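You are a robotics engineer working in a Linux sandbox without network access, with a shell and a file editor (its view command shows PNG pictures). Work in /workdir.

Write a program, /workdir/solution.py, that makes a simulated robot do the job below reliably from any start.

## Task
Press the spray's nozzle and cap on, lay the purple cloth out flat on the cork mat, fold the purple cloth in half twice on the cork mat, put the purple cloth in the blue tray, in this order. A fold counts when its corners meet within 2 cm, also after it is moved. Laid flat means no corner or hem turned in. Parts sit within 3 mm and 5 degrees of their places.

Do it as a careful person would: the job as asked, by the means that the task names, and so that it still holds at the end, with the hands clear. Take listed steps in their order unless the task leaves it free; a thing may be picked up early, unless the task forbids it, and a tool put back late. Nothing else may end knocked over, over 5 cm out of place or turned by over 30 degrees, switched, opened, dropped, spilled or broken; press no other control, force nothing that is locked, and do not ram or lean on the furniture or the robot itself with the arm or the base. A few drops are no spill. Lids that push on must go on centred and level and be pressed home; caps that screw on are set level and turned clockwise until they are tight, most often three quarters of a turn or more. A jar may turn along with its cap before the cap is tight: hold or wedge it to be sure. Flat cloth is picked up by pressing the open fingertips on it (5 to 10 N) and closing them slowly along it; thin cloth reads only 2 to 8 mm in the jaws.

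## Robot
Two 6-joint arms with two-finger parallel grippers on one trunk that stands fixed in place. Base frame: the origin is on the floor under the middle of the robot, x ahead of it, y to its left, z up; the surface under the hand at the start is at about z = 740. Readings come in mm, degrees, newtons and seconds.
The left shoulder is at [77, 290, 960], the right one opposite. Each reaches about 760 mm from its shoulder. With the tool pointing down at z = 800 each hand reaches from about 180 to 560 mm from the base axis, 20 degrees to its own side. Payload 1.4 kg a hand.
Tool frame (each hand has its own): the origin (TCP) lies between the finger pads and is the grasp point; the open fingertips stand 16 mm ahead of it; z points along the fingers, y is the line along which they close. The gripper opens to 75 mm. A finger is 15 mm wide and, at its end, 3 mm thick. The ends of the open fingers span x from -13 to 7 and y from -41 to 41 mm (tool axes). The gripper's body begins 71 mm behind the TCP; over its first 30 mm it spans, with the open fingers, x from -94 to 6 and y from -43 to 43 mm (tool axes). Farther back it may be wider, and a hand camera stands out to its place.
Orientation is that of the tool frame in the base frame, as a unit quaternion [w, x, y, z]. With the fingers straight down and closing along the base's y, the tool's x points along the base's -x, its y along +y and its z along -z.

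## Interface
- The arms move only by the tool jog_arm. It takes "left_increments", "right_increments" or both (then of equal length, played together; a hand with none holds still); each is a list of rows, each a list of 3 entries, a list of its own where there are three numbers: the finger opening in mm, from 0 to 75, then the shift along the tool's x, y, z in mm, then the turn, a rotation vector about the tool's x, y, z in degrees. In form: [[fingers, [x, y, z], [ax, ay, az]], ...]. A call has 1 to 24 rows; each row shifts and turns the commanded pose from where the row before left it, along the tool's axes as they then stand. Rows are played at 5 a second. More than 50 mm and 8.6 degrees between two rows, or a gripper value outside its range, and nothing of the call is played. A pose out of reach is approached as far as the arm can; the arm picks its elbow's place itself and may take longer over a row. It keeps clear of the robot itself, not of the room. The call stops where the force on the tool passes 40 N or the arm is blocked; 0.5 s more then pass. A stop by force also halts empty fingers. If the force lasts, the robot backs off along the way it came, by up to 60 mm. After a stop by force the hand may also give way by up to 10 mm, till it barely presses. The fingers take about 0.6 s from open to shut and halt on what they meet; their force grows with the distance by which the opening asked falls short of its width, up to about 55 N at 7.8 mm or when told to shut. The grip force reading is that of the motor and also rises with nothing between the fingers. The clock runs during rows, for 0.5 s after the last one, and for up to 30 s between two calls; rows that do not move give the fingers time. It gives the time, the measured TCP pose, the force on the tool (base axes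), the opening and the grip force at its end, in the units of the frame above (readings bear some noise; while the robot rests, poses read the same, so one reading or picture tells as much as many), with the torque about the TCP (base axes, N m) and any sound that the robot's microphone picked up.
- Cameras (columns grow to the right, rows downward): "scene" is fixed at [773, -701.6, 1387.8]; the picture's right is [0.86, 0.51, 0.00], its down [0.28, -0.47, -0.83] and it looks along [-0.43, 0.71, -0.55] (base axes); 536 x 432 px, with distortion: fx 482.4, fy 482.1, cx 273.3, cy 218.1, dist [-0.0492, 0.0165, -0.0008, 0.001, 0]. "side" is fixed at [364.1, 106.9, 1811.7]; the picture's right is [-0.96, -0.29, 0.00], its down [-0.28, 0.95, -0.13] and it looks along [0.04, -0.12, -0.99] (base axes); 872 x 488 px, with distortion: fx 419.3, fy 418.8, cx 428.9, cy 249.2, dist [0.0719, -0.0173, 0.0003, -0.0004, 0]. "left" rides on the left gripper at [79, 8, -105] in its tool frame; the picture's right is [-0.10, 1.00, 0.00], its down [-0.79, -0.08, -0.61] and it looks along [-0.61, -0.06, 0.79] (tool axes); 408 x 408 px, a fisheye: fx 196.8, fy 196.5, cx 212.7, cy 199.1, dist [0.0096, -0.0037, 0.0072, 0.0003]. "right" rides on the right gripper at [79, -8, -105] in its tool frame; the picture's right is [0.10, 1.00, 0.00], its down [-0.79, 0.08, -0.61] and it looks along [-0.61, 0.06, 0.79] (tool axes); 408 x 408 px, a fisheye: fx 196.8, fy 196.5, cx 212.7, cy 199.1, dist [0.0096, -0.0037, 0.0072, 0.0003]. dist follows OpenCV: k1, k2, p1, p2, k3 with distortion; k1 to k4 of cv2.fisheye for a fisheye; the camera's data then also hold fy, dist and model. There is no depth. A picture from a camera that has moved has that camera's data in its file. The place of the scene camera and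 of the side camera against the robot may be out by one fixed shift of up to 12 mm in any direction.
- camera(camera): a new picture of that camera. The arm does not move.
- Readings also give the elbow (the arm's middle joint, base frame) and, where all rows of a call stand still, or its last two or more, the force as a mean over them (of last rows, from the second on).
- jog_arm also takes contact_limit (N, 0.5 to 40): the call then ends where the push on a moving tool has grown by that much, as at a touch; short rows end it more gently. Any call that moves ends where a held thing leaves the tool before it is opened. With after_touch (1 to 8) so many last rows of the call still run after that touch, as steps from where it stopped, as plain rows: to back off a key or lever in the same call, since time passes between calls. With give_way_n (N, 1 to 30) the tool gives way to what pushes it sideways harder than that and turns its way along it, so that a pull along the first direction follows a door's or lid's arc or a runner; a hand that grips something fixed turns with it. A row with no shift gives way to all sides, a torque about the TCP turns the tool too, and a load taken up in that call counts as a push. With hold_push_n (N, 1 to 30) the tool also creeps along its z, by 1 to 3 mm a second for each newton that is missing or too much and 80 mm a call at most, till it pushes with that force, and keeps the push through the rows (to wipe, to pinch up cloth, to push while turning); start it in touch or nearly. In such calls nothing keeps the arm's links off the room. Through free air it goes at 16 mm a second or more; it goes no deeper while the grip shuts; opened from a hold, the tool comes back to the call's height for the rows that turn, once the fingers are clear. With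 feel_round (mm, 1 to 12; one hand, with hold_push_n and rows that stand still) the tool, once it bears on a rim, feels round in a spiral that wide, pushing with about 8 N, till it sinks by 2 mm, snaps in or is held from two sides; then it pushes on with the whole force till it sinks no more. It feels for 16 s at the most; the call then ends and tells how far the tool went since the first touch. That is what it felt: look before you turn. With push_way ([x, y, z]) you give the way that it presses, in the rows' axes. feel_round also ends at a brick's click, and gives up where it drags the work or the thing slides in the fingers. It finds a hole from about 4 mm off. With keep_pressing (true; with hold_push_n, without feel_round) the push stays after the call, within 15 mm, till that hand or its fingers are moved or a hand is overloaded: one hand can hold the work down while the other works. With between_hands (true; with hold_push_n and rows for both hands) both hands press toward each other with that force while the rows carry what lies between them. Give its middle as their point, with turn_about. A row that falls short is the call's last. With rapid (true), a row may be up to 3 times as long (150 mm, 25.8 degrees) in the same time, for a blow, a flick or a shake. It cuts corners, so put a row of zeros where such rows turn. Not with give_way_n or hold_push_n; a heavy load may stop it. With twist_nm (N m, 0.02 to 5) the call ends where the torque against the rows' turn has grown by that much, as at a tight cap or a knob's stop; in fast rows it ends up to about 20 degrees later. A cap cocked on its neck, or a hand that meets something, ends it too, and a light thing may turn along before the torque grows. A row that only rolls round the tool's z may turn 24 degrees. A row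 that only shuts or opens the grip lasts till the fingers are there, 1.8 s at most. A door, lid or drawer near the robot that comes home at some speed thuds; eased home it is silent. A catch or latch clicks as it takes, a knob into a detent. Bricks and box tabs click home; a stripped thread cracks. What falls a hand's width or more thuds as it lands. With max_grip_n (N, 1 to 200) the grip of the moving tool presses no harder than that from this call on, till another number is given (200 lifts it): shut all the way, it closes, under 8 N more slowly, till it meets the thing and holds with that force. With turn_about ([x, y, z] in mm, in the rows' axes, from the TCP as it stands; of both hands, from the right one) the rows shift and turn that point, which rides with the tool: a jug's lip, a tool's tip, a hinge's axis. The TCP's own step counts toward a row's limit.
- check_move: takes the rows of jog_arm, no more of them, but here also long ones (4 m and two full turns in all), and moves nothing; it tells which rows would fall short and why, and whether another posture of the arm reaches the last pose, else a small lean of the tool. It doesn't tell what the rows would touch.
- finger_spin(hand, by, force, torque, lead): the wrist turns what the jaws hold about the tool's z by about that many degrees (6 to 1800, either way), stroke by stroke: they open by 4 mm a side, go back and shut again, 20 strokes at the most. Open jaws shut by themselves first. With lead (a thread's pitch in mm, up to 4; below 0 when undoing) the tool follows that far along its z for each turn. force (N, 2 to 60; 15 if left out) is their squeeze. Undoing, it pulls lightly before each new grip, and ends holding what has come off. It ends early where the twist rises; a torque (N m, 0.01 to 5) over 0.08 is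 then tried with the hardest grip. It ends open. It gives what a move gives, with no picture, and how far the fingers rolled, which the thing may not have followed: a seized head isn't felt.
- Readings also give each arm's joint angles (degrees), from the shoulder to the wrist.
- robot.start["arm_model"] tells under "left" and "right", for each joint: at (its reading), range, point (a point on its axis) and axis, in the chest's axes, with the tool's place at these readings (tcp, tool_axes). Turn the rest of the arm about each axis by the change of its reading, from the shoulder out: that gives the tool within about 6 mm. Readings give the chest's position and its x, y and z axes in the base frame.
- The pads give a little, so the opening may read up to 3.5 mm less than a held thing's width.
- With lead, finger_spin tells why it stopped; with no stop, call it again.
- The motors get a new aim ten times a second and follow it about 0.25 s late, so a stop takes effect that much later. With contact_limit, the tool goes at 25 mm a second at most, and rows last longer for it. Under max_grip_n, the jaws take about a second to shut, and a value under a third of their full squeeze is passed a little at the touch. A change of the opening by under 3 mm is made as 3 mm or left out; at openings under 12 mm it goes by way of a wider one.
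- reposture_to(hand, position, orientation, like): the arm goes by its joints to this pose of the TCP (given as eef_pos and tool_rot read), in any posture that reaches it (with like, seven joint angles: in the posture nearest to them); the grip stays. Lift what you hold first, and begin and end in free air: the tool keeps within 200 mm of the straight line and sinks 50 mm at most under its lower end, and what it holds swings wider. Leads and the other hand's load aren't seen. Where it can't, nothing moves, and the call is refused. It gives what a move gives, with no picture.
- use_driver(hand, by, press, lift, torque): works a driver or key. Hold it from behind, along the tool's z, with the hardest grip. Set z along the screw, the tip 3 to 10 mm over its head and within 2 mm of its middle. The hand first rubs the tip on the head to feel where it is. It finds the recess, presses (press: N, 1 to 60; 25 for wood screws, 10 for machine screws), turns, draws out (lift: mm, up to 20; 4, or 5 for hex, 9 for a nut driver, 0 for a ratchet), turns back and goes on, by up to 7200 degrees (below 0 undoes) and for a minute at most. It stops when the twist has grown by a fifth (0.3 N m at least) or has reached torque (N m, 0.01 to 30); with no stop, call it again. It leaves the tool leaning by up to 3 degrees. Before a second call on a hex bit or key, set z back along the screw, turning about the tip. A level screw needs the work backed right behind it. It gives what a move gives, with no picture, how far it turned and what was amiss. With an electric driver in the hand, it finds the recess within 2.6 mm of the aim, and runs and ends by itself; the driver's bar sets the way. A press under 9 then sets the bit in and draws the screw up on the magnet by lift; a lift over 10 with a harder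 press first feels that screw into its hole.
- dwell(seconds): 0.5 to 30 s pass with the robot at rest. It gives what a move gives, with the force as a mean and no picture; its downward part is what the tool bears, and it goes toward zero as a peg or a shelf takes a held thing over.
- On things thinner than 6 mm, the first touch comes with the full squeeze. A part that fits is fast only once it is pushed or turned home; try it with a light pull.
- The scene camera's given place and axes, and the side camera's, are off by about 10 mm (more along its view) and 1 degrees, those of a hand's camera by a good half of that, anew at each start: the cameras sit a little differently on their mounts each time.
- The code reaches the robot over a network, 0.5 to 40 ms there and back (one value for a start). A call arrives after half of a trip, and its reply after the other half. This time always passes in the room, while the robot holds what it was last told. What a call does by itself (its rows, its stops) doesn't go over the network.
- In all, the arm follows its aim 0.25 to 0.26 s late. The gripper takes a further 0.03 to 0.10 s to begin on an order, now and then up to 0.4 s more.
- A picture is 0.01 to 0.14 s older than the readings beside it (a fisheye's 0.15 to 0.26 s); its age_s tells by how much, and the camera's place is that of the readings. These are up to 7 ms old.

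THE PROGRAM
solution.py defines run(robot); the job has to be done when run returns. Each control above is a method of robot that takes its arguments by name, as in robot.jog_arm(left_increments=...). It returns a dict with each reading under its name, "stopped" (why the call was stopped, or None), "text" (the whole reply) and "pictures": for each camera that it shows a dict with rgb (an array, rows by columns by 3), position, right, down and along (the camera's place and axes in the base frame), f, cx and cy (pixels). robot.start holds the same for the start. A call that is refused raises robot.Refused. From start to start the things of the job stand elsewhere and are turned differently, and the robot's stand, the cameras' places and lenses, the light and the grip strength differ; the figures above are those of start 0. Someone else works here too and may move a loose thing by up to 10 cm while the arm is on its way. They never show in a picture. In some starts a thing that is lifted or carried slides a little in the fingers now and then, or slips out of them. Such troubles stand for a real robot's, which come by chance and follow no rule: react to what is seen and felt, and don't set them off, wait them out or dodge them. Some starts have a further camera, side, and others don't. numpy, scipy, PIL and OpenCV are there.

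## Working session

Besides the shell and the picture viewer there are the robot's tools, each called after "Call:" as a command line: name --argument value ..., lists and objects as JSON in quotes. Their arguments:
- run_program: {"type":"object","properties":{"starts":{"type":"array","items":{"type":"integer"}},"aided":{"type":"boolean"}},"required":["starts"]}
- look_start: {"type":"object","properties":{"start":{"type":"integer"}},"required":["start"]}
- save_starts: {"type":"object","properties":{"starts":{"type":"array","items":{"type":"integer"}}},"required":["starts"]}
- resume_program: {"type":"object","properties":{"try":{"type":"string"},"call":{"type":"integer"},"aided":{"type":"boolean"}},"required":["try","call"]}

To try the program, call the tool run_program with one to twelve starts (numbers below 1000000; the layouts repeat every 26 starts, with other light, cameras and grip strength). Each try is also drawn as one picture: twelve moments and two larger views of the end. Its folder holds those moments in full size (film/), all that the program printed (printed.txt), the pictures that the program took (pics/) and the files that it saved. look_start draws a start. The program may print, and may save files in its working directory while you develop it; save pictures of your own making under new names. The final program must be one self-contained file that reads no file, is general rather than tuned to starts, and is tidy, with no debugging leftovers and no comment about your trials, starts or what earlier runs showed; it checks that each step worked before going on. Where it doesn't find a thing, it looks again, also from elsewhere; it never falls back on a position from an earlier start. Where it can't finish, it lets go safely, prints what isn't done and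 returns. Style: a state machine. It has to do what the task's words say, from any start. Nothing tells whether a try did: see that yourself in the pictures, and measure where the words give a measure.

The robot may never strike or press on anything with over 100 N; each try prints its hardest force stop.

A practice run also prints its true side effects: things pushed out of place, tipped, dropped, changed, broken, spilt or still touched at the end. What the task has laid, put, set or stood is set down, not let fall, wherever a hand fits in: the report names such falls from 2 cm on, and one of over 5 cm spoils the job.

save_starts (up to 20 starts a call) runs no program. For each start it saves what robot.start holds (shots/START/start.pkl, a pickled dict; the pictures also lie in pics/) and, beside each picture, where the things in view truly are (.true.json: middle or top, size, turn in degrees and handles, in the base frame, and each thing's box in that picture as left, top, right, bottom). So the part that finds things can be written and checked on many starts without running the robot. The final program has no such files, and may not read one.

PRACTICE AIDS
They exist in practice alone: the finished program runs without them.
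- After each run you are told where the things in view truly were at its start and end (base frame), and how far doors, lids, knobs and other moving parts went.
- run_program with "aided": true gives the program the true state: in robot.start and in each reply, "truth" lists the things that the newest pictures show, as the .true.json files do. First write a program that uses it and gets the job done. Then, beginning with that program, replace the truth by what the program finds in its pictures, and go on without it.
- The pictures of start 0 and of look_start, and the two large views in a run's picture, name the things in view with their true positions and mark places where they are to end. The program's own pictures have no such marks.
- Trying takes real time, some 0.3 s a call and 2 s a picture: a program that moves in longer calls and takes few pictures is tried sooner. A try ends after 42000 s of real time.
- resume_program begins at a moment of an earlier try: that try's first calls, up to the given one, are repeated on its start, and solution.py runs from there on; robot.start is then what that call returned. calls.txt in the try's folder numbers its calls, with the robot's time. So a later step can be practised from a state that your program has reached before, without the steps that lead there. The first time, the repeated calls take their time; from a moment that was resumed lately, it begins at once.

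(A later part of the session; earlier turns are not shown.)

Call:
run_program --starts '[4,5,7,8,11,12,14,15,17,19,21,24]' --aided true

```text
start 4: the program ran to its end; ended at 423 s after 399 calls; force stops 0; side effects: none; picture: runs/114_start4/film.png
truly, at the start (base frame, mm): screen spray bottle middle [515.0, -283.0, 797.0], turned 98.0 degrees; black spray nozzle middle [438.0, -335.0, 748.0], turned 107.0 degrees; teal spray cap middle [590.0, -305.0, 753.0], turned -175.0 degrees; purple cloth middle [493.0, 298.0, 759.0], its own corners [[562.0, 332.0, 746.0], [539.0, 253.0, 741.0], [437.0, 276.0, 741.0], [420.0, 395.0, 741.0]], 26% lying open; cork mat top [538.0, -70.0, 743.0], turned -90.0 degrees; blue tray top [733.0, 260.0, 744.0], turned -90.0 degrees
truly, at the end (base frame, mm): screen spray bottle middle [514.0, -283.0, 797.0], turned 98.0 degrees; black spray nozzle middle [514.0, -283.0, 854.0], turned -118.0 degrees; teal spray cap middle [399.0, -169.0, 761.0], turned 101.0 degrees; purple cloth middle [493.0, 298.0, 759.0], its own corners [[562.0, 332.0, 746.0], [539.0, 253.0, 741.0], [437.0, 276.0, 741.0], [420.0, 395.0, 741.0]], 26% lying open; cork mat top [538.0, -70.0, 743.0], turned -90.0 degrees; blue tray top [733.0, 260.0, 744.0], turned -90.0 degrees; new display middle [491.0, -456.0, 755.0], turned -90.0 degrees; small parts board middle [563.0, -456.0, 746.0], turned -90.0 degrees

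start 5: the program ran to its end; ended at 1014 s after 701 calls; force stops 0; side effects: none; picture: runs/114_start5/film.png
truly, at the start (base frame, mm): screen spray bottle middle [431.0, -272.0, 797.0], turned 127.0 degrees; black spray nozzle middle [368.0, -245.0, 748.0], turned -67.0 degrees; teal spray cap middle [328.0, -317.0, 753.0], turned 93.0 degrees; purple cloth middle [437.0, 316.0, 762.0], its own corners [[512.0, 361.0, 742.0], [512.0, 274.0, 741.0], [378.0, 270.0, 741.0], [401.0, 403.0, 741.0]], 26% lying open; cork mat top [488.0, -20.0, 743.0], turned -90.0 degrees; blue tray top [683.0, 310.0, 744.0], turned -90.0 degrees; new display middle [441.0, -406.0, 755.0], turned -90.0 degrees
truly, at the end (base frame, mm): screen spray bottle middle [431.0, -272.0, 797.0], turned 127.0 degrees; teal spray cap middle [431.0, -272.0, 850.0], turned 11.0 degrees; purple cloth middle [479.0, 8.0, 745.0], its own corners [[626.0, 152.0, 748.0], [340.0, 142.0, 745.0], [346.0, -137.0, 746.0], [621.0, -130.0, 756.0]], 95% lying open; cork mat top [488.0, -20.0, 743.0], turned -90.0 degrees; blue tray top [683.0, 312.0, 744.0], turned -91.0 degrees; new display middle [441.0, -406.0, 755.0], turned -90.0 degrees; small parts board middle [513.0, -406.0, 746.0], turned -90.0 degrees; blue tray middle [683.0, 312.0, 755.0], turned -91.0 degrees

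start 7: the program ran to its end; ended at 1004 s after 788 calls; force stops 0; side effects: none; picture: runs/114_start7/film.png
truly, at the start (base frame, mm): screen spray bottle middle [505.0, -296.0, 797.0], turned -22.0 degrees; black spray nozzle middle [681.0, -186.0, 748.0], turned -71.0 degrees; teal spray cap middle [388.0, -263.0, 753.0], turned 121.0 degrees; purple cloth middle [397.0, 373.0, 760.0], its own corners [[476.0, 394.0, 754.0], [451.0, 316.0, 742.0], [315.0, 346.0, 741.0], [345.0, 479.0, 743.0]], 28% lying open; cork mat top [438.0, -20.0, 743.0], turned -90.0 degrees; blue tray top [633.0, 310.0, 744.0], turned -90.0 degrees; new display middle [391.0, -406.0, 755.0], turned -90.0 degrees; cracked display middle [458.0, -557.0, 775.0], turned -90.0 degrees; blue keypad cover middle [458.0, -583.0, 777.0], turned -90.0 degrees; small parts board middle [463.0, -406.0, 746.0], turned -90.0 degrees; blue tray middle [633.0, 310.0, 755.0], turned -90.0 degrees; red scrap tray middle [463.0, -751.0, 752.0], turned -90.0 degrees
truly, at the end (base frame, mm): screen spray bottle middle [504.0, -296.0, 797.0], turned -22.0 degrees; teal spray cap middle [504.0, -296.0, 850.0], turned 104.0 degrees; purple cloth middle [505.0, -35.0, 754.0], its own corners [[552.0, -186.0, 750.0], [444.0, -25.0, 753.0], [579.0, 119.0, 758.0], [559.0, -160.0, 757.0]], 39% lying open; cork mat top [438.0, -20.0, 743.0], turned -90.0 degrees; blue tray top [633.0, 310.0, 744.0], turned -90.0 degrees; blue tray middle [633.0, 310.0, 755.0], turned -90.0 degrees; small parts board middle [463.0, -406.0, 746.0], turned -90.0 degrees; new display middle [391.0, -406.0, 755.0], turned -90.0 degrees; cracked display middle [458.0, -557.0, 775.0], turned -90.0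 degrees; blue keypad cover middle [458.0, -583.0, 777.0], turned -90.0 degrees; keypad cellphone leaflet middle [697.0, -583.0, 873.0], turned -90.0 degrees

start 8: the program ran to its end; ended at 533 s after 498 calls; force stops 0; side effects: none; picture: runs/114_start8/film.png
truly, at the start (base frame, mm): screen spray bottle middle [421.0, -311.0, 797.0], turned 146.0 degrees; black spray nozzle middle [319.0, -321.0, 748.0], turned -52.0 degrees; teal spray cap middle [642.0, -341.0, 753.0], turned -154.0 degrees; purple cloth middle [400.0, 219.0, 758.0], its own corners [[483.0, 238.0, 741.0], [443.0, 160.0, 741.0], [324.0, 205.0, 741.0], [348.0, 337.0, 741.0]], 30% lying open; cork mat top [438.0, -70.0, 743.0], turned -90.0 degrees; blue tray top [633.0, 260.0, 744.0], turned -90.0 degrees; new display middle [391.0, -456.0, 755.0], turned -90.0 degrees; cracked display middle [458.0, -607.0, 775.0], turned -90.0 degrees; small parts board middle [463.0, -456.0, 746.0], turned -90.0 degrees; blue keypad cover middle [458.0, -633.0, 777.0], turned -90.0 degrees
truly, at the end (base frame, mm): screen spray bottle middle [421.0, -311.0, 797.0], turned 146.0 degrees; black spray nozzle middle [421.0, -311.0, 855.0], turned -63.0 degrees; teal spray cap middle [377.0, -171.0, 756.0], turned 116.0 degrees; purple cloth middle [400.0, 219.0, 758.0], its own corners [[483.0, 238.0, 741.0], [443.0, 160.0, 741.0], [324.0, 205.0, 741.0], [348.0, 337.0, 741.0]], 30% lying open; cork mat top [438.0, -70.0, 743.0], turned -90.0 degrees; blue tray top [633.0, 260.0, 744.0], turned -90.0 degrees; new display middle [391.0, -456.0, 755.0], turned -90.0 degrees; small parts board middle [463.0, -456.0, 746.0], turned -90.0 degrees; blue tray middle [633.0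, 260.0, 755.0], turned -90.0 degrees; cracked display middle [458.0, -607.0, 775.0], turned -90.0 degrees

start 11: the program ran to its end; ended at 1006 s after 823 calls; force stops 0; side effects: none; picture: runs/114_start11/film.png
truly, at the start (base frame, mm): screen spray bottle middle [593.0, -276.0, 797.0], turned 165.0 degrees; black spray nozzle middle [410.0, -289.0, 748.0], turned -45.0 degrees; teal spray cap middle [365.0, -291.0, 753.0], turned 80.0 degrees; purple cloth middle [426.0, 292.0, 759.0], its own corners [[509.0, 292.0, 741.0], [466.0, 216.0, 741.0], [358.0, 305.0, 741.0], [449.0, 390.0, 741.0]], 27% lying open; cork mat top [488.0, -20.0, 743.0], turned -90.0 degrees; blue tray top [683.0, 310.0, 744.0], turned -90.0 degrees; new display middle [441.0, -406.0, 755.0], turned -90.0 degrees; steel display retainer middle [508.0, -557.0, 775.0], turned -90.0 degrees; cracked display middle [508.0, -557.0, 775.0], turned -90.0 degrees; blue keypad cover middle [508.0, -583.0, 777.0], turned -90.0 degrees; small parts board middle [513.0, -406.0, 746.0], turned -90.0 degrees
truly, at the end (base frame, mm): screen spray bottle middle [594.0, -277.0, 797.0], turned 165.0 degrees; teal spray cap middle [594.0, -277.0, 850.0], turned -76.0 degrees; purple cloth middle [713.0, 291.0, 752.0], its own corners [[671.0, 204.0, 760.0], [677.0, 221.0, 767.0], [691.0, 204.0, 761.0], [697.0, 216.0, 761.0]], 25% lying open; cork mat top [488.0, -20.0, 743.0], turned -90.0 degrees; blue tray top [683.0, 310.0, 744.0], turned -90.0 degrees; blue tray middle [683.0, 310.0, 755.0], turned -90.0 degrees; new display middle [441.0, -406.0, 755.0], turned -90.0 degrees; small parts board middle [513.0, -406.0, 746.0], turned -90.0 degrees; steel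 display retainer middle [508.0, -557.0, 775.0], turned -90.0 degrees; cracked display middle [508.0, -557.0, 775.0], turned -90.0 degrees; blue keypad cover middle [508.0, -583.0, 777.0], turned -90.0 degrees

start 12: the program ran to its end; ended at 1000 s after 792 calls; force stops 0; side effects: none; picture: runs/114_start12/film.png
truly, at the start (base frame, mm): screen spray bottle middle [421.0, -286.0, 797.0], turned 59.0 degrees; black spray nozzle middle [697.0, -268.0, 748.0], turned -175.0 degrees; teal spray cap middle [570.0, -238.0, 753.0], turned 137.0 degrees; purple cloth middle [417.0, 320.0, 758.0], its own corners [[500.0, 334.0, 741.0], [463.0, 258.0, 742.0], [325.0, 313.0, 741.0], [362.0, 434.0, 741.0]], 30% lying open; cork mat top [488.0, -20.0, 743.0], turned -90.0 degrees; blue tray top [683.0, 310.0, 744.0], turned -90.0 degrees; new display middle [441.0, -406.0, 755.0], turned -90.0 degrees; cracked display middle [508.0, -557.0, 775.0], turned -90.0 degrees; blue keypad cover middle [508.0, -583.0, 777.0], turned -90.0 degrees; small parts board middle [513.0, -406.0, 746.0], turned -90.0 degrees
truly, at the end (base frame, mm): screen spray bottle middle [421.0, -287.0, 797.0], turned 59.0 degrees; teal spray cap middle [421.0, -287.0, 850.0], turned -13.0 degrees; purple cloth middle [458.0, -95.0, 752.0], its own corners [[445.0, -116.0, 745.0], [375.0, -74.0, 750.0], [369.0, -72.0, 753.0], [407.0, -78.0, 775.0]], 25% lying open; cork mat top [488.0, -20.0, 743.0], turned -90.0 degrees; blue tray top [683.0, 310.0, 744.0], turned -90.0 degrees; new display middle [441.0, -406.0, 755.0], turned -90.0 degrees; small parts board middle [513.0, -406.0, 746.0], turned -90.0 degrees; cracked display middle [508.0, -557.0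, 775.0], turned -90.0 degrees; blue keypad cover middle [508.0, -583.0, 777.0], turned -90.0 degrees

start 14: the program ran to its end; ended at 1037 s after 938 calls; force stops 0; side effects: none; picture: runs/114_start14/film.png
truly, at the start (base frame, mm): screen spray bottle middle [409.0, -350.0, 797.0], turned 107.0 degrees; black spray nozzle middle [627.0, -317.0, 748.0], turned -90.0 degrees; teal spray cap middle [512.0, -310.0, 753.0], turned -104.0 degrees; purple cloth middle [468.0, 234.0, 758.0], its own corners [[550.0, 239.0, 741.0], [497.0, 161.0, 742.0], [394.0, 242.0, 741.0], [462.0, 338.0, 741.0]], 26% lying open; cork mat top [538.0, -70.0, 743.0], turned -90.0 degrees; blue tray top [733.0, 260.0, 744.0], turned -90.0 degrees; new display middle [491.0, -456.0, 755.0], turned -90.0 degrees; cracked display middle [558.0, -607.0, 775.0], turned -90.0 degrees; small parts board middle [563.0, -456.0, 746.0], turned -90.0 degrees; blue keypad cover middle [558.0, -633.0, 777.0], turned -90.0 degrees
truly, at the end (base frame, mm): screen spray bottle middle [357.0, -283.0, 761.0], turned 52.0 degrees; black spray nozzle middle [396.0, -139.0, 751.0], turned -21.0 degrees; teal spray cap middle [512.0, -310.0, 753.0], turned -104.0 degrees; purple cloth middle [468.0, 234.0, 758.0], its own corners [[550.0, 239.0, 741.0], [497.0, 161.0, 742.0], [394.0, 242.0, 741.0], [462.0, 338.0, 741.0]], 26% lying open; cork mat top [538.0, -70.0, 743.0], turned -90.0 degrees; blue tray top [733.0, 260.0, 744.0], turned -90.0 degrees; new display middle [491.0, -456.0, 755.0], turned -90.0 degrees; small parts board middle [563.0, -456.0, 746.0], turned -90.0 degrees

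start 15: the program ran to its end; ended at 369 s after 331 calls; force stops 0; side effects: none; picture: runs/114_start15/film.png
truly, at the start (base frame, mm): screen spray bottle middle [508.0, -316.0, 797.0], turned 51.0 degrees; black spray nozzle middle [395.0, -326.0, 748.0], turned -157.0 degrees; teal spray cap middle [304.0, -304.0, 753.0], turned -119.0 degrees; purple cloth middle [384.0, 272.0, 759.0], its own corners [[462.0, 310.0, 755.0], [441.0, 230.0, 741.0], [299.0, 249.0, 741.0], [302.0, 367.0, 751.0]], 29% lying open; cork mat top [438.0, -70.0, 743.0], turned -90.0 degrees; blue tray top [633.0, 260.0, 744.0], turned -90.0 degrees; new display middle [391.0, -456.0, 755.0], turned -90.0 degrees; cracked display middle [458.0, -607.0, 775.0], turned -90.0 degrees; blue keypad cover middle [458.0, -633.0, 777.0], turned -90.0 degrees; small parts board middle [463.0, -456.0, 746.0], turned -90.0 degrees
truly, at the end (base frame, mm): screen spray bottle middle [508.0, -315.0, 797.0], turned 51.0 degrees; black spray nozzle middle [508.0, -315.0, 854.0], turned -152.0 degrees; teal spray cap middle [382.0, -144.0, 761.0], turned 77.0 degrees; purple cloth middle [384.0, 272.0, 759.0], its own corners [[462.0, 310.0, 755.0], [441.0, 230.0, 741.0], [299.0, 249.0, 741.0], [302.0, 367.0, 751.0]], 29% lying open; cork mat top [438.0, -70.0, 743.0], turned -90.0 degrees; blue tray top [633.0, 260.0, 744.0], turned -90.0 degrees; new display middle [391.0, -456.0, 755.0], turned -90.0 degrees; small parts board middle [463.0, -456.0, 746.0], turned -90.0 degrees; blue tray middle [633.0, 260.0, 755.0], turned -90.0 degrees

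start 17: the program ran to its end; ended at 1036 s after 827 calls; force stops 0; side effects: none; picture: runs/114_start17/film.png
truly, at the start (base frame, mm): screen spray bottle middle [410.0, -359.0, 797.0], turned -82.0 degrees; black spray nozzle middle [466.0, -319.0, 748.0], turned 95.0 degrees; teal spray cap middle [761.0, -252.0, 753.0], turned 161.0 degrees; purple cloth middle [462.0, 263.0, 758.0], its own corners [[533.0, 300.0, 741.0], [535.0, 210.0, 747.0], [393.0, 217.0, 741.0], [374.0, 354.0, 741.0]], 28% lying open; cork mat top [538.0, -70.0, 743.0], turned -90.0 degrees; blue tray top [733.0, 260.0, 744.0], turned -90.0 degrees; new display middle [491.0, -456.0, 755.0], turned -90.0 degrees; cracked display middle [558.0, -607.0, 775.0], turned -90.0 degrees; small parts board middle [563.0, -456.0, 746.0], turned -90.0 degrees; blue keypad cover middle [558.0, -633.0, 777.0], turned -90.0 degrees
truly, at the end (base frame, mm): screen spray bottle middle [411.0, -359.0, 797.0], turned -82.0 degrees; teal spray cap middle [411.0, -359.0, 850.0], turned 174.0 degrees; purple cloth middle [617.0, -79.0, 754.0], its own corners [[625.0, 33.0, 745.0], [638.0, 55.0, 744.0], [621.0, -173.0, 748.0], [646.0, -229.0, 769.0]], 32% lying open; cork mat top [538.0, -70.0, 743.0], turned -90.0 degrees; blue tray top [736.0, 266.0, 744.0], turned -91.0 degrees; blue tray middle [736.0, 266.0, 755.0], turned -91.0 degrees; small parts board middle [563.0, -456.0, 746.0], turned -90.0 degrees; new display middle [491.0, -456.0, 755.0], turned -90.0 degrees; cracked display middle [558.0, -607.0, 775.0], turned -90.0 degrees; blue keypad cover middle [558.0, -633.0, 777.0], turned -90.0 degrees; keypad cellphone leaflet middle [797.0, -633.0,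 873.0], turned -90.0 degrees

start 19: the program ran to its end; ended at 1002 s after 790 calls; force stops 0; side effects: none; picture: runs/114_start19/film.png
truly, at the start (base frame, mm): screen spray bottle middle [672.0, -320.0, 797.0], turned -100.0 degrees; black spray nozzle middle [499.0, -357.0, 748.0], turned 77.0 degrees; teal spray cap middle [400.0, -345.0, 753.0], turned -159.0 degrees; purple cloth middle [443.0, 279.0, 760.0], its own corners [[512.0, 337.0, 746.0], [509.0, 250.0, 741.0], [369.0, 229.0, 741.0], [363.0, 367.0, 741.0]], 28% lying open; cork mat top [488.0, -70.0, 743.0], turned -90.0 degrees; blue tray top [683.0, 260.0, 744.0], turned -90.0 degrees; new display middle [441.0, -456.0, 755.0], turned -90.0 degrees; cracked display middle [508.0, -607.0, 775.0], turned -90.0 degrees; small parts board middle [513.0, -456.0, 746.0], turned -90.0 degrees; blue keypad cover middle [508.0, -633.0, 777.0], turned -90.0 degrees
truly, at the end (base frame, mm): screen spray bottle middle [664.0, -316.0, 797.0], turned -100.0 degrees; teal spray cap middle [664.0, -316.0, 850.0], turned 75.0 degrees; purple cloth middle [406.0, -126.0, 750.0], its own corners [[483.0, -210.0, 750.0], [485.0, -162.0, 744.0], [466.0, -183.0, 744.0], [466.0, -196.0, 755.0]], 28% lying open; cork mat top [488.0, -70.0, 743.0], turned -90.0 degrees; blue tray top [683.0, 263.0, 744.0], turned -91.0 degrees; new display middle [441.0, -456.0, 755.0], turned -90.0 degrees; small parts board middle [513.0, -456.0, 746.0], turned -90.0 degrees; blue tray middle [683.0, 263.0, 755.0], turned -91.0 degrees; cracked display middle [508.0, -607.0, 775.0], turned -90.0 degrees; blue keypad cover middle [508.0, -633.0, 777.0], turned -90.0 degrees

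start 21: the program ran to its end; ended at 1007 s after 862 calls; force stops 1, the hardest at 44 N; side effects: none; picture: runs/114_start21/film.png
truly, at the start (base frame, mm): screen spray bottle middle [459.0, -352.0, 797.0], turned 105.0 degrees; black spray nozzle middle [360.0, -349.0, 748.0], turned -110.0 degrees; teal spray cap middle [541.0, -288.0, 753.0], turned -133.0 degrees; purple cloth middle [468.0, 273.0, 759.0], its own corners [[557.0, 279.0, 749.0], [516.0, 208.0, 741.0], [399.0, 274.0, 741.0], [425.0, 387.0, 741.0]], 31% lying open; cork mat top [538.0, -70.0, 743.0], turned -90.0 degrees; blue tray top [733.0, 260.0, 744.0], turned -90.0 degrees; new display middle [491.0, -456.0, 755.0], turned -90.0 degrees; cracked display middle [558.0, -607.0, 775.0], turned -90.0 degrees; blue keypad cover middle [558.0, -633.0, 777.0], turned -90.0 degrees; small parts board middle [563.0, -456.0, 746.0], turned -90.0 degrees
truly, at the end (base frame, mm): screen spray bottle middle [459.0, -352.0, 797.0], turned 105.0 degrees; teal spray cap middle [459.0, -352.0, 850.0], turned -89.0 degrees; purple cloth middle [794.0, 274.0, 752.0], its own corners [[807.0, 185.0, 750.0], [831.0, 192.0, 745.0], [839.0, 193.0, 746.0], [795.0, 167.0, 745.0]], 25% lying open; cork mat top [538.0, -70.0, 743.0], turned -90.0 degrees; blue tray top [775.0, 247.0, 744.0], turned -81.0 degrees; blue tray middle [775.0, 247.0, 755.0], turned -81.0 degrees

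start 24: the program ran to its end; ended at 1017 s after 800 calls; force stops 0; side effects: none; picture: runs/114_start24/film.png
truly, at the start (base frame, mm): screen spray bottle middle [491.0, -282.0, 797.0], turned 170.0 degrees; black spray nozzle middle [417.0, -315.0, 748.0], turned -79.0 degrees; teal spray cap middle [336.0, -267.0, 753.0], turned 73.0 degrees; purple cloth middle [449.0, 335.0, 761.0], its own corners [[523.0, 326.0, 750.0], [482.0, 254.0, 746.0], [388.0, 341.0, 741.0], [456.0, 447.0, 741.0]], 25% lying open; cork mat top [488.0, -20.0, 743.0], turned -90.0 degrees; blue tray top [683.0, 310.0, 744.0], turned -90.0 degrees; new display middle [441.0, -406.0, 755.0], turned -90.0 degrees; cracked display middle [508.0, -557.0, 775.0], turned -90.0 degrees; blue keypad cover middle [508.0, -583.0, 777.0], turned -90.0 degrees; small parts board middle [513.0, -406.0, 746.0], turned -90.0 degrees
truly, at the end (base frame, mm): screen spray bottle middle [490.0, -282.0, 797.0], turned 170.0 degrees; teal spray cap middle [490.0, -282.0, 850.0], turned -6.0 degrees; purple cloth middle [493.0, 9.0, 745.0], its own corners [[638.0, 155.0, 749.0], [352.0, 144.0, 744.0], [351.0, -142.0, 749.0], [646.0, -133.0, 752.0]], 99% lying open; cork mat top [488.0, -20.0, 743.0], turned -90.0 degrees; blue tray top [684.0, 316.0, 744.0], turned -92.0 degrees; new display middle [441.0, -406.0, 755.0], turned -90.0 degrees; small parts board middle [513.0, -406.0, 746.0], turned -90.0 degrees; blue tray middle [684.0, 316.0, 755.0], turned -92.0 degrees; cracked display middle [508.0, -557.0, 775.0], turned -90.0 degrees
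```

```bash
cd /workdir; python3 tools/line.py 114_ | cut -c1-420; for s in 4 15; do echo == $s; awk '/RESULT nozzle/{p=1} p' runs/114_start$s/dev.txt | grep -v -E "sink|close |found|slid" | cut -c1-170 | head -36; done
```

```text
114/4 !_not_where_it_was_seen !_not_where_it_was_seen !_not_where_it_was_seen !_not_where_it_was_seen !_not_where_it_was_seen !_not_where_it_was_seen !_not_where_it_was_seen !_not_where_it_was_seen !_not_where_it_was_seen !_not_where_it_was_seen
114/5 26 F 36 R> 57 p !_now_the_measured_one) 42 p> 53 R< 94 R> 98 R< 98 |685s M1[5,7,-5][-11,-8,-5] p> 96 R !_(it_left_the_fingers) 40 p< 82 R> 98 R<
114/7 !ped_out_of_the_fingers 28 F 37 R< 60 R> 91 R< 99 R> 99 |717s M1[-27,6,-5][-28,-10,2] p> 95 |835s M1[-11,3,-18][-9,0,-9] M2:37 F 39 R>
114/8 
114/11 27 F 35 R< 47 R> 89 R< 98 |604s M1[9,-4,-2][12,-11,-14] M2:57 F 42 R< 52 R> 99 |869s M1[-8,4,-12][10,-15,-10] M2:20 T28
114/12 30 F 37 R< 45 p> 77 p !_did_not_get_the_cloth 76 R> 88 R< 97 |821s M1[-9,2,-11][4,-12,-12] M2:29 T34 F 23 F
114/14 !e_is_not_on_the_bottle !_not_where_it_was_seen !gers_missed_the_nozzle !d_not_go_on_the_bottle !gers_missed_the_nozzle !d_not_go_on_the_bottle !_not_where_it_was_seen !d_not_go_on_the_bottle
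114/15 !_not_where_it_was_seen !_not_where_it_was_seen !_not_where_it_was_seen !_not_where_it_was_seen !_not_where_it_was_seen !_not_where_it_was_seen !_not_where_it_was_seen !_not_where_it_was_seen !_not_where_it_was_seen
114/17 !ped_out_of_the_fingers !ped_out_of_the_fingers !ped_out_of_the_fingers 28 F 43 R> 50 R< 94 |642s M1[-2,7,-8][0,4,-3] p> 54 R> 96 |790s M1[5,-1,-6][-2,-10,-2] M2:23 T24 F 23 F 32 R>
114/19 28 F 34 R< 60 p> 95 |484s M1[-8,6,-6][3,-4,-1] M2:27 T44 F 38 R> 59 R< 97 |752s M1[11,17,-14][-32,-17,0] p> 83 R< 97 |908s M1[-10,-2,-15][0,-3,-5]
114/21 31 F 31 R< 47 R> 90 R< 95 R> 97 |873s M1[-1,3,-11][-8,-5,0] M2:26 T51 F !_cloth_is_out_of_reach 25
114/24 !ped_out_of_the_fingers 25 F 33 R< 48 R> 87 R< 81 R> 99 |733s M1[2,-3,-1][-12,-11,5] M2:38 F 37 R< 63 R> 98 R<
== 4
[133] RESULT nozzle [ 0.   0.  -0.1] [1.0, 0.39, 1.0, 0.37]
[133]     end [('nozzle', [509.9, -268.4, 854.0], -118.0, 1), ('bottle', [509.9, -268.4, 797.0], 98.0, 0)]
[133] STATE find_parts 149.0
[143]    find Cap [([513.5, -263.6, 753.0], 0.41), ([585.8, -290.7, 753.0], 0.98)]
[143]    find Bottle [([510.2, -268.0, 783.5], 0.37)]
[143] STATE inspect_part 158.5
[149]    inspect [ 585.5 -290.9  753. ] [1.  0.1 0. ] [1.0, 1.0]
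[149]     seen [('cap', [585.9, -290.5, 753.0], -175.0, 90)]
[149]       end -0.62 0.7 0.6
[152]    inspect [ 585.1 -290.7  753. ] [1.  0.1 0. ] [0.98, 1.0, 1.0]
[152]     seen [('cap', [585.9, -290.5, 753.0], -175.0, 90)]
[152]       end -0.61 0.7 0.61
[152]       end -0.55 0.89 0.69
[155]    inspect [ 585.1 -290.7  753. ] [1.  0.1 0. ] [0.98, 1.0, 1.0, 1.0]
[155]     seen [('cap', [585.9, -290.5, 753.0], -175.0, 90)]
[155]       end -0.61 0.7 0.61
[155]       end -0.55 0.89 0.7
[155]       end -0.4 0.91 0.66
[155] STATE turn_part 175.7
[155]    turn cap (10, 22) (-85, 22) 506.0 39.29 [-0.  1.  0.]
[176]    grasp [ 585.4 -289.9  752.8] 0.81 [-0.3  0.2  0.2]
[179]    closed 25.2 0.76 [ 1.4 -0.   7.3]
[195] STATE inspect_part 218.8
[201]    inspect [ 396.5 -152.9  756. ] [ 0.1 -1.   0. ] [0.87, 1.0]
[201]     seen [('cap', [396.1, -153.2, 756.0], 6.0, 90)]
[201]       end 0.58 0.88 0.91
[201] STATE turn_part 226.3
[201]    turn cap (-85, -35) (-65, 50) 141.55 54.95 [-0.   0.1 -1. ]
[221]    grasp [ 396.1 -153.7  756. ] 0.99 [-0.8  0.3  0.1]
[224]    closed 25.2 0.98 [-0.7  0.  12.4]
[242] STATE inspect_part 272.5
[248]    inspect [ 393.  -153.2  761. ] [ 0.  0. -1.] [0.92, 1.0]
[248]     seen [('cap', [393.1, -152.2, 761.0], 107.0, 0)]
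[248]       end -0.69 0.91 1.04
[248]       end -0.69 0.9 1.01
[248] STATE take_part 279.6
== 15
[121] RESULT nozzle [0.  0.  0.2] [0.95, 0.49, 1.0, 0.21]
[121]     end [('nozzle', [515.2, -332.0, 854.0], -152.0, 1), ('bottle', [515.2, -332.0, 797.0], 51.0, 0)]
[121] STATE find_parts 140.9
[131]    find Cap [([310.7, -321.8, 753.0], 1.0), ([522.5, -335.0, 753.0], 0.61), ([522.6, -335.3, 753.0], 0.61)]
[131]    find Bottle [([514.4, -332.2, 783.5], 0.55)]
[131] STATE inspect_part 152.0
[137]    inspect [ 310.7 -322.   753. ] [0.5 0.9 0. ] [0.98, 1.0]
[137]     seen [('cap', [311.2, -320.5, 753.0], -119.0, 90)]
[137]       end -0.44 0.9 0.46
[137] STATE turn_part 160.2
[137]    turn cap (59, -42) (-65, 48) 39.4 37.9 [ 0.  0. -1.]
[157]    grasp [ 310.7 -321.3  752.9] 0.98 [-0.2 -0.6  4.3]
[160]    closed 24.8 0.97 [-5.5  0.  16.3]
[175] STATE inspect_part 203.4
[181]    inspect [ 386.7 -160.5  761. ] [ 0.  0. -1.] [1.0, 1.0]
[181]     seen [('cap', [386.6, -160.7, 761.0], 115.0, 0)]
[181]       end -0.67 0.91 1.08
[181]       end -0.68 0.9 1.04
[181] STATE take_part 210.7
[181]    take (25, 10) 1.54 0.19
[203]    grasp [ 387.1 -160.8  760.9] 0.99 [0.3 1.1 0.4]
[206]    closed 25.2 0.97 [ 4.7  0.  14.8]
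[207] STATE push_part 236.3
[207]    push (19, 10) -62.5
[209] TEXT right hand out of reach, approached as far as the arm can: row 7 (row 7: joint 4 at its end (1 is at the shoulder); short by 10.0 mm and 0.0 degrees)
[211] FAILED the bottle is not where it was seen
[211] STATE recover 240.8
[211] STATE find_parts 240.8
[221]    find Bottle [([491.7, -167.4, 786.5], 0.21), ([515.0, -332.1, 783.5], 0.5)]
[221] STATE push_part 251.6
[221]    push (19, 10) -66.49
[222] TEXT right hand out of reach, approached as far as the arm can: row 7 (row 7: joint 4 at its end (1 is at the shoulder); short by 8.0 mm and 4.0 degrees)
[224] FAILED the bottle is not where it was seen
[224] STATE recover 254.7
[224] STATE find_parts 254.7
[234]    find Bottle [([473.3, -163.4, 786.5], 0.09), ([514.8, -332.2, 783.5], 0.5), ([370.0, -339.8, 783.5], 0.32)]
```

```bash
cd /workdir && for s in 4 15; do echo == $s; grep -m2 -B5 "FAILED" runs/114_start$s/dev.txt | cut -c1-170; done; echo == 8; awk '/RESULT nozzle/{p=1} p' runs/114_start8/dev.txt | grep -E "turn|seen|end |closed|PRINT" | cut -c1-130 | head -44; cat src/parts.py
```

```text
== 4
[83]    closed 12.8 0.82 [ 2.3  0.  11.5]
[84] STATE push_part 94.9
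[84]    push (49, 10) -26.03
[86] TEXT right hand out of reach, approached as far as the arm can: row 14 (row 14: joint 4 at its end (1 is at the shoulder); short by 7.0 mm and 7.0 degrees)
[88]       close bottle [ 525.8 -260.6  783.5] 0.0 True
[88] FAILED the bottle is not where it was seen
--
[273]    closed 25.0 1.0 [ 3.4 -0.  13.8]
[274] STATE push_part 304.3
[274]    push (39, 10) -26.72
[276] TEXT right hand out of reach, approached as far as the arm can: row 5 (row 5: joint 4 at its end (1 is at the shoulder); short by 15.0 mm and 1.0 degrees)
[278]       close bottle [ 522.8 -263.3  783.5] 0.0 True
[278] FAILED the bottle is not where it was seen
== 15
[206]    closed 25.2 0.97 [ 4.7  0.  14.8]
[207] STATE push_part 236.3
[207]    push (19, 10) -62.5
[209] TEXT right hand out of reach, approached as far as the arm can: row 7 (row 7: joint 4 at its end (1 is at the shoulder); short by 10.0 mm and 0.0 degrees)
[211]       close bottle [ 513.2 -331.8  783.5] 0.11 True
[211] FAILED the bottle is not where it was seen
--
[221]     found [('bottle', [515.2, -332.0, 797.0], 51.0, 0), ('nozzle', [515.2, -332.0, 854.0], -152.0, 1), ('cap', [447.4, -233.8, 971.0], 46.0, 9)]
[221] STATE push_part 251.6
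[221]    push (19, 10) -66.49
[222] TEXT right hand out of reach, approached as far as the arm can: row 7 (row 7: joint 4 at its end (1 is at the shoulder); short by 8.0 mm and 4.0 degrees)
[224]       close bottle [ 505.1 -329.3  783.5] 0.0 True
[224] FAILED the bottle is not where it was seen
== 8
[119]     end [('nozzle', [420.5, -302.0, 855.0], -63.0, 0), ('bottle', [420.5, -302.0, 797.0], 146.0, 0)]
[135]     seen [('cap', [641.2, -334.5, 753.0], -154.0, 90)]
[135]       end -0.32 0.88 0.51
[135]       end -0.83 0.7 0.42
[135] STATE turn_part 158.4
[135]    turn cap (115, -30) (-70, -10) 514.97 101.64 [ 0.9  0.4 -0. ]
[161]    closed 35.6 1.0 [ 1.5 -0.  13.1]
[183]     seen [('cap', [379.2, -158.5, 756.0], 110.0, 90)]
[183]       end -0.59 0.89 0.94
[183]       end -0.56 0.88 0.92
[183] STATE turn_part 216.8
[183]    turn cap (20, 30) (25, 30) 409.27 0.8 [0.9 0.4 0. ]
[206]    closed 24.9 0.67 [ 2.2 -0.   6.8]
[226]     seen [('cap', [380.1, -161.5, 756.0], 115.0, 90)]
[226]       end -0.55 0.89 0.95
[226]       end -0.59 0.89 0.91
[226] STATE turn_part 260.3
[226]    turn cap (25, 30) (25, 30) 408.27 0.0 [0.9 0.4 0. ]
[250]    closed 24.9 0.65 [1.3 0.  7.5]
[271]     seen [('cap', [378.2, -160.5, 756.0], 116.0, 90)]
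[271]       end -0.55 0.9 0.95
[271]       end -0.59 0.89 0.88
[271] STATE turn_part 305.1
[271]    turn cap (25, 30) (25, 30) 410.07 2.4 [0.9 0.4 0. ]
[295]    closed 25.1 0.64 [ 0.9 -0.   7.5]
[316]     seen [('cap', [377.2, -160.5, 756.0], 116.0, 90)]
[316]       end -0.55 0.9 0.95
[316]       end -0.59 0.88 0.88
[316] STATE turn_part 349.7
[316]    turn cap (25, 30) (25, 30) 410.07 2.4 [0.9 0.4 0. ]
[340]    closed 25.1 0.66 [1.7 0.  6.1]
[361]     seen [('cap', [379.2, -160.5, 756.0], 115.0, 90)]
[361]       end -0.56 0.89 0.99
[361]       end -0.59 0.88 0.87
[361] STATE turn_part 394.8
[361]    turn cap (25, 30) (25, 30) 410.07 2.4 [0.9 0.4 0. ]
[385]    closed 24.9 0.64 [ 1.9 -0.   6.9]
[406]     seen [('cap', [379.2, -160.5, 756.0], 116.0, 90)]
[406]       end -0.54 0.9 0.96
[406]       end -0.6 0.89 0.89
[406] STATE turn_part 439.4
[406]    turn cap (25, 30) (25, 30) 411.27 2.4 [ 0.9  0.4 -0. ]
[431]    closed 24.9 0.63 [ 1.2 -0.   6.6]
[451]     seen [('cap', [379.2, -160.5, 756.0], 116.0, 90)]


# ---------------------------------------------------------------- seeing the spray's parts

def teal(image):
    """How far green and blue stand above red, and the pixels of the label's and cap's colour."""
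    red, green, blue = np.moveaxis(image, -1, 0)
    rise = np.minimum(green, blue) - red
    return rise, (rise > 0.27 * green + 0.012) & (np.abs(blue - green) < 0.6 * rise)


def black(image):
    """How dark each pixel is, and the pixels of the nozzle's colour."""
    return -0.35 * np.minimum(image[..., 0], 1.0), (image.max(-1) < 0.42) & (np.ptp(image, axis=-1) < 0.12)


def at_pixels(image, pixels):
    pixels = pixels.astype(np.float32).reshape(-1, pixels.shape[-2], 2)
    return cv2.remap(image.astype(np.float32), pixels[..., 0], pixels[..., 1], cv2.INTER_CUBIC, borderMode=cv2.BORDER_REPLICATE)


class Cylinder:
    """A round part of one colour, fitted to its outline in any number of views."""

    solid = True

    def __init__(self, centre, axis=UP):
        self.centre, self.axis = np.array(centre, float), axis

    def contour(self, view):
        """Points on the outline, with their outward normals and lengths in the picture."""
        height = (view.origin - self.centre) @ self.axis
        eye = view.origin - self.centre - height * self.axis
        edge, half = np.arccos(self.radius / max(norm(eye), self.radius)), self.length / 2
        upper = 2 * np.pi - edge if self.solid and height > half else -edge
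        lower = edge - 2 * np.pi if self.solid and height < -half else edge
        legs = [(edge, -half, edge, half), (edge, half, upper, half), (-edge, half, -edge, -half), (-edge, -half, lower, -half)]
        angle, offset = np.vstack([np.linspace(leg[:2], leg[2:], 16, endpoint=False) for leg in legs]).T[..., None]
        points = self.centre + offset * self.axis + self.radius * (
            np.cos(angle) * unit(eye) + np.sin(angle) * np.cross(self.axis, unit(eye)))
        pixels = view.project(points)
        normals = (np.roll(pixels, -1, 0) - np.roll(pixels, 1, 0))[:, ::-1] * [0.5, -0.5]
        return points, unit(normals) * np.sign((normals * (pixels - pixels.mean(0))).sum()), norm(normals)

    def scale(self, view):
        return view.focal[0] / norm(self.centre - view.origin)

    def scores(self, view, contrast, shifts, step):
        """How well the outline lies on the colour's edge, for each shift of the part."""
        points, normals, lengths = self.contour(view)
        pixels, reach = view.project(points + shifts[:, None]), 0.8 + step * self.scale(view)
        rise = sum(at_pixels(contrast, pixels - gap * normals) - at_pixels(contrast, pixels + gap * normals)
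                   for gap in (reach, 0.45 * reach))
        return np.tanh(np.maximum(rise, 0.0) / 0.5) @ lengths

    def fit(self, views, steps=(1.0, 0.3, 0.1), ways=np.eye(3)[:2]):
        """Slide the part along some ways, and turn it if it lies on its side, till its outline fits the views."""
        contrasts = [self.colour(view.image)[0] for view in views]
        grid = (np.indices([9] * len(ways)).reshape(len(ways), -1).T - 4) @ np.array(ways)
        grid = grid[np.argsort(norm(grid))]
        for step in steps:
            turns = [0.0] if self.upright else vec(0, -1, 1, -2, 2, -3, 3) * (25.0 if step > 3.0 else 3.0 * step)
            tried = [type(self)(self.centre, rot(2, turn) @ self.axis) for turn in turns]
            scores = np.array([sum(part.scores(view, contrast, grid * step, step) for view, contrast in zip(views, contrasts))
                               for part in tried])
            turn, shift = np.unravel_index(scores.argmax(), scores.shape)
            self.centre, self.axis, self.score = self.centre + grid[shift] * step, tried[turn].axis, scores.max()
        return self

    def agreement(self, view):
        """The share of the outline that has the part's colour inside it and an edge on it."""
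        points, normals, lengths = self.contour(view)
        contrast, mask = self.colour(view.image)
        pixels, gap = view.project(points), 1.0 + 0.8 * self.scale(view)
        inside, outside = pixels - gap * normals, pixels + gap * normals
        good = (at_pixels(contrast, inside) - at_pixels(contrast, outside) > 0.045) & (at_pixels(mask, inside - 0.5 * gap * normals) > 0.5)
        return float((good & view.shows(pixels))[0] @ lengths / lengths.sum())

    @property
    def upright(self):
        return abs(self.axis[2]) > 0.7

    @property
    def height(self):
        """The middle's height over what the part rests on."""
        return self.length / 2 if self.upright else self.radius

    @property
    def post(self):
        radius = self.radius if self.upright else np.hypot(self.radius, self.length / 2)
        return self.centre, radius, self.centre[2] + self.height

    @classmethod
    def rested(cls, views, mat, place, steps):
        """The part near a place on the bench, standing or lying, whichever fits the views better."""
        parts = [cls(place, axis) for axis in cls.attitudes]
        for part in parts:
            for some in (steps[:2], steps[2:]):
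                part.centre[2] = mat.ground(part.centre) + part.height
                part.fit(views, some)
        return max(parts, key=lambda part: part.score * (cls.favour if part.upright else 1.0))

    @classmethod
    def find(cls, views, mat, others=()):
        """The best fit among the patches of the part's colour and size on the bench, or None."""
        found, tried = [], []
        for view in views:
            _, _, stats, middles = cv2.connectedComponentsWithStats(cls.colour(view.image)[1].astype(np.uint8))
            for area, middle in zip(stats[1:, 4], middles[1:]):
                seed = cls(view.on_plane(middle, TABLE_Z + cls(np.zeros(3)).height))
                size = area / seed.scale(view) ** 2 / (2.0 * cls.radius * cls.length)
                if (0.1 < size < 2.5 and area > 12 and mat.near(seed.centre)
                        and all(norm(seed.centre - place) > cls.radius for place in tried)):
                    tried.append(seed.centre)
                    found.append(cls.rested(views, mat, seed.centre, (cls.radius / 3.2, 2.0, 1.0, 0.5)))
        found = [part for part in found if all(norm((part.centre - other.centre)[:2]) > 0.9 * (cls.radius + other.radius) for other in others)]
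        support = [np.sort([part.agreement(view) for view in views])[-2:].mean() for part in found]
        log('   find', cls.__name__, [(p.centre.round(1).tolist(), round(float(s), 2)) for p, s in zip(found, support)])
        return found[int(np.argmax(support))] if found and max(support) > cls.enough else None


class Bottle(Cylinder):
    """The bottle, known by its label."""

    name, radius, length, height, enough, least = "bottle", 21.2, 60.5, 43.5, 0.29, 0.15
    colour, attitudes, favour, solid = staticmethod(teal), [UP], 1.0, False

    @property
    def foot(self):
        return self.centre - UP * self.height

    @property
    def post(self):
        return self.centre, self.radius + 1.0, self.foot[2] + 132.0

    def orient(self, views):
        """Find the way that the label faces."""
        normals = along(np.arange(0.0, 360.0, 10.0))
        points = self.centre + normals * self.radius + UP * np.linspace(-26.0, 26.0, 7)[:, None, None]
        votes, seen = 0.0, 0.0
        for view in views:
            facing = np.maximum(normals @ unit(view.origin - self.centre), 0.0) * view.shows(view.project(self.centre))
            votes = votes + facing * (np.minimum(2.0 * at_pixels(teal(view.image)[1], view.project(points)).mean(0), 1.0) - 0.5)
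            seen = seen + facing
        self.front = unit(votes / (seen + 0.2) @ normals)


class Fitting(Cylinder):
    """A part that is pushed on the bottle. Once it is oriented, its axis points out of its open end.

    Heights of its rim on the bottle: near the top (entry), surely on its way (guided) and home (seat).
    The fingertips take it at a height (hold) over its rim."""

    attitudes = [-UP, along(0.0)]

    def orient(self, views):
        """Tell the open end by the shade inside its rim. Returns whether a view showed an end well enough."""
        votes = 0.0
        for view in views:
            eye = unit(view.origin - self.centre)
            facing, near = eye @ self.axis, unit(eye - (eye @ self.axis) * self.axis)
            if abs(facing) * self.scale(view) * self.bore > 0.9 + self.bore / 6 and self.agreement(view) > 0.7:
                face = self.centre + np.sign(facing) * self.axis * self.length / 2
                ring = along(np.arange(0.0, 360.0, 30.0))[:, :2] @ [near, np.cross(self.axis, near)]
                shade, light = (np.median(at_pixels(view.image[..., 1], view.project(face + radius * ring)))
                                for radius in (0.4 * self.bore, self.rim))
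                votes += np.sign(facing) * np.clip(0.7 - shade / light, -0.2, 0.2)
                log('      end', round(facing, 2), round(self.scale(view), 2), round(shade / light, 2))
        self.axis = self.axis * (-1.0 if votes < 0.0 else 1.0)
        return abs(votes) > 0.12 or (self.upright and votes == 0.0)


class Nozzle(Fitting):
    name, radius, length, bore, rim, enough, least, favour = "nozzle", 7.0, 16.0, 2.5, 4.5, 0.6, 0.35, 1.08
    entry, guided, seat, hold, grip = 112.0, 109.0, 106.3, 3.5, 55.0
    colour = staticmethod(black)


class Cap(Fitting):
    name, radius, length, bore, rim, enough, least, favour = "cap", 13.0, 36.0, 12.0, 11.6, 0.65, 0.4, 1.0
    entry, guided, seat, hold, grip = 116.0, 101.0, 92.0, 16.0, 30.0
    colour = staticmethod(teal)
```

```bash
cd /workdir && sed -n 20,138p src/kin.py; grep -v -E "sink|close |found|slid| end |seen|STATE|find " runs/114_start14/dev.txt | cut -c1-150 | head -56
```

```text
    return np.linalg.norm(v, axis=-1)


def unit(v):
    return np.asarray(v, float) / np.maximum(norm(v), 1e-9)[..., None]


def wrap(degrees):
    return (degrees + 180.0) % 360.0 - 180.0


def rot(axis, degrees):
    """Rotation matrices about the x, y or z axis (0, 1, 2)."""
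    angle = np.radians(degrees)
    m = np.zeros(np.shape(angle) + (3, 3))
    i, j = (axis + 1) % 3, (axis + 2) % 3
    m[..., axis, axis] = 1.0
    m[..., i, i] = m[..., j, j] = np.cos(angle)
    m[..., j, i] = np.sin(angle)
    m[..., i, j] = -m[..., j, i]
    return m


def from_rotvec(degrees):
    return Rotation.from_rotvec(np.array(degrees, float), degrees=True).as_matrix()


def to_rotvec(matrix):
    return Rotation.from_matrix(matrix).as_rotvec(degrees=True)


def apply(matrix, v):
    return (matrix @ np.asarray(v, float)[..., None])[..., 0]


def heading(v):
    return np.degrees(np.arctan2(v[..., 1], v[..., 0]))


def along(degrees):
    angle = np.radians(degrees)
    return np.stack([np.cos(angle), np.sin(angle), np.zeros_like(angle)], -1)


def at_height(point, z):
    return vec(point[0], point[1], z)


def tool_axes(yaw, tilt, lean=0.0):
    """The tool pointing down, tilted forward toward the heading yaw; the jaws close across it."""
    return rot(2, yaw) @ rot(0, lean) @ rot(1, -np.asarray(tilt, float)) @ TOOL_DOWN


class Kinematics:
    """Closed-form model of one arm; joints are yaw, shoulder, elbow, wrist pitch, yaw, roll."""

    SHOULDER_OUT, UPPER, FORE, FORE_UP, WRIST = 20.0, 264.0, 245.0, 60.0, 74.0
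    TCP = vec(44.0, 0.0, 166.3)

    def __init__(self, model, chest):
        self.base = vec(model["point"][0][0], model["point"][0][1], chest[2])
        self.sign = -np.sign(model["axis"][0][2])
        self.limits = np.delete(np.array(model["range"], float), 2, axis=0)

    def chain(self, q):
        """Shoulder, elbow, two wrist points, TCP and the tool's axes."""
        q = np.moveaxis(q, -1, 0)
        turn = rot(2, -self.sign * q[0])
        shoulder = self.base + turn[..., 0] * self.SHOULDER_OUT
        elbow = shoulder + (turn @ rot(1, q[1]))[..., 2] * self.UPPER
        wrist = elbow + turn @ rot(1, q[1] + q[2] - 90.0) @ vec(self.FORE, 0.0, self.FORE_UP)
        frame = turn @ rot(1, q[1] + q[2] + q[3] - 180.0)
        hand = wrist - frame[..., 2] * self.WRIST
        axes = frame @ rot(0, self.sign * (q[4] - 90.0)) @ rot(2, self.sign * q[5]) @ TOOL_DOWN
        return shoulder, elbow, wrist, hand, hand + axes @ self.TCP, axes

    def forward(self, q):
        return self.chain(q)[4:]

    def inverse(self, point, axes):
        """Joint angles for poses; where the arm is too short, it is left nearly straight."""
        hand = point - axes @ self.TCP - self.base
        yaw = heading(hand)
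        local = rot(2, -yaw) @ axes @ TOOL_DOWN
        side = -np.degrees(np.arcsin(np.clip(local[..., 1, 2], -1.0, 1.0)))
        pitch = np.arctan2(local[..., 0, 2], local[..., 2, 2])
        roll = np.degrees(np.arctan2(local[..., 1, 0], local[..., 1, 1]))
        r = norm(hand[..., :2]) - self.SHOULDER_OUT + self.WRIST * np.sin(pitch)
        z = hand[..., 2] + self.WRIST * np.cos(pitch)
        fore = np.hypot(self.FORE, self.FORE_UP)
        bend = np.arccos(np.clip((r * r + z * z - self.UPPER ** 2 - fore ** 2) / (2 * self.UPPER * fore), -1, 0.9925))
        shoulder = np.degrees(np.arctan2(r, z) - np.arctan2(fore * np.sin(bend), self.UPPER + fore * np.cos(bend)))
        elbow = np.degrees(bend + np.arctan2(self.FORE_UP, self.FORE))
        return np.stack([-self.sign * yaw, shoulder, elbow, wrap(np.degrees(pitch) + 180.0 - shoulder - elbow),
                         90.0 + self.sign * side, self.sign * roll], -1)

    def margin(self, q):
        """Degrees left to the nearest joint limit or to a straight elbow."""
        ends = np.minimum(q - self.limits[:, 0], self.limits[:, 1] - q).min(-1)
        return np.minimum(ends, (q[..., 2] - 26.0) / 2.0)

    def deflection(self, q, softness):
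        """The tool's shift and turn for each newton that pushes its fingertips up."""
        points, axes = self.forward(np.vstack([q, q + 0.01 * np.eye(6)]))
        twists = np.hstack([points[1:] - points[0], to_rotvec(axes[1:] @ axes[0].T)]) / 0.01
        tips = points[:, 2] + 14.0 * axes[:, 2, 2]
        return (softness * np.degrees(tips[1:] - tips[0]) / 10.0) @ twists

    def load(self, q):
        """Rough gravity torque (N m) on the three pitch joints and the wrist's yaw joint."""
        shoulder, elbow, wrist, hand, _, axes = self.chain(q)
        masses = [(1.4, (shoulder + elbow) / 2), (1.0, (elbow + wrist) / 2), (0.8, (wrist + hand) / 2),
                  (0.7, hand + axes[..., 2] * 60.0)]
        out = along(-self.sign * q[..., 0])
        across = np.cross(out, UP) * self.sign
        levers = [(shoulder, out), (elbow, out), (wrist, out), (hand, across)]
        return np.stack([sum(m * ((p - pivot) * way).sum(-1) for m, p in masses[i:]) * 0.0098
                         for i, (pivot, way) in enumerate(levers)], -1)

[60]    inspect [ 626.7 -291.2  748. ] [ 0.  0. -1.] [1.0, 1.0]
[60]    take (0, 20) 17.9 0.09
[78]    grasp [ 631.3 -293.9  746.5] 1.0 [ 1.5 -1.   1.2]
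[81]    closed 12.1 0.87 [ 9.8  0.  13.6]
[82]    push (-85, 20) 18.26
[92]    MISALIGN ahead 1.3 side 1.0 z -1.3 (-85, 20)
[100]    touched 3.22
[104] STOP jog_arm stopped in row 3 (right hand): the held thing left the tool; the commanded pose is now the measured one
[104] TEXT heard: thud
[104]    pushed -0.0 4.92 -9.09 -0.17 False
[104]     pushed [('nozzle', [308.1, -232.9, 760.0], -124.0, 97), ('bottle', [355.5, -277.4, 761.0], 43.0, 90)]
[108]    hangs
[129] RESULT nozzle [ 0.   0.  22.5] [0.0, 0.01, 0.21, 0.13]
[129] FAILED the nozzle is not on the bottle
[153]    inspect [ 315.2 -237.   747. ] [ 0.8 -0.6  0. ] [1.0, 0.14]
[156]    inspect [ 315.2 -237.2  747. ] [ 0.8 -0.6  0. ] [1.0, 0.14, 0.15]
[173]    inspect [ 314.2 -236.8  748. ] [ 0.  0. -1.] [0.98, 0.11]
[173]    take (100, 10) 13.8 12.98
[192]    grasp [ 302.3 -225.8  748.9] 0.66 [ 0.  -1.3 -0.7]
[195] FAILED the fingers missed the nozzle
[213]    inspect [ 316.6 -243.1  748. ] [ 0.  0. -1.] [0.95, 0.17]
[213]    take (100, 7) 17.97 9.34
[232]    grasp [ 305.4 -236.3  748.9] 0.5 [ 0.2 -1.3 -1.3]
[235]    closed 15.2 0.33 [ 1.3  0.  11.5]
[236]    push (0, 7) 169.1
[246]    MISALIGN ahead 6.8 side 3.8 z 48.2 (0, 7)
[259]    touched -11.93
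[260]    pushed 0.0 0.57 -1.54 -7.77 False
[260]     pushed [('nozzle', [361.0, -261.2, 859.0], 175.0, 89), ('bottle', [355.1, -265.4, 761.0], 52.0, 90)]
[271]    MISALIGN ahead 6.6 side 4.2 z 47.7 (0, 7)
[283]    touched -12.15
[284]    pushed 2.0 0.36 -1.98 -8.42 False
[284]     pushed [('nozzle', [362.0, -261.2, 858.0], 175.0, 90), ('bottle', [355.1, -265.4, 761.0], 52.0, 90)]
[295]    MISALIGN ahead 5.5 side 5.1 z 48.4 (0, 7)
[307]    touched -11.44
[308]    pushed 3.5 0.33 -0.97 -6.71 False
[308]     pushed [('nozzle', [364.0, -260.1, 860.0], 176.0, 90), ('bottle', [355.1, -265.4, 761.0], 52.0, 90)]
[319]    MISALIGN ahead 6.3 side 4.9 z 47.8 (0, 7)
[331]    touched -12.12
[332]    pushed -1.8 0.22 -1.12 -7.54 False
[332]     pushed [('nozzle', [359.0, -260.3, 859.0], 176.0, 90), ('bottle', [355.1, -265.4, 761.0], 52.0, 90)]
[343]    MISALIGN ahead 6.0 side 4.5 z 48.0 (0, 7)
[355]    touched -11.62
[356]    pushed -3.5 0.19 -0.98 -6.9 False
[356]     pushed [('nozzle', [356.0, -260.4, 859.0], 176.0, 90), ('bottle', [355.1, -265.4, 761.0], 52.0, 90)]
[367]    MISALIGN ahead 6.4 side 3.2 z 47.5 (0, 7)
[379]    touched -11.37
[380]    pushed 1.0 0.15 -2.27 -7.95 False
[380]     pushed [('nozzle', [360.0, -261.3, 858.0], 176.0, 90), ('bottle', [355.1, -265.4, 761.0], 52.0, 90)]
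[409] FAILED the part did not go on the bottle
[426]    inspect [ 381.8 -147.   750. ] [-0. -1.  0.] [0.98, 1.0]
[426]    turn nozzle (90, -45) (-59, 45) 58.76 46.2 [ 0.  0. -1.]
[445]    grasp [ 380.7 -146.4  750.1] 1.0 [ 0.  -0.3  4.6]
[448] FAILED the fingers missed the nozzle
[466]    inspect [ 382.  -147.2  750. ] [0. 1. 0.] [0.98, 1.0]
[466]    turn nozzle (85, -42) (-59, 48) 100.64 46.7 [-0. -0. -1.]
```

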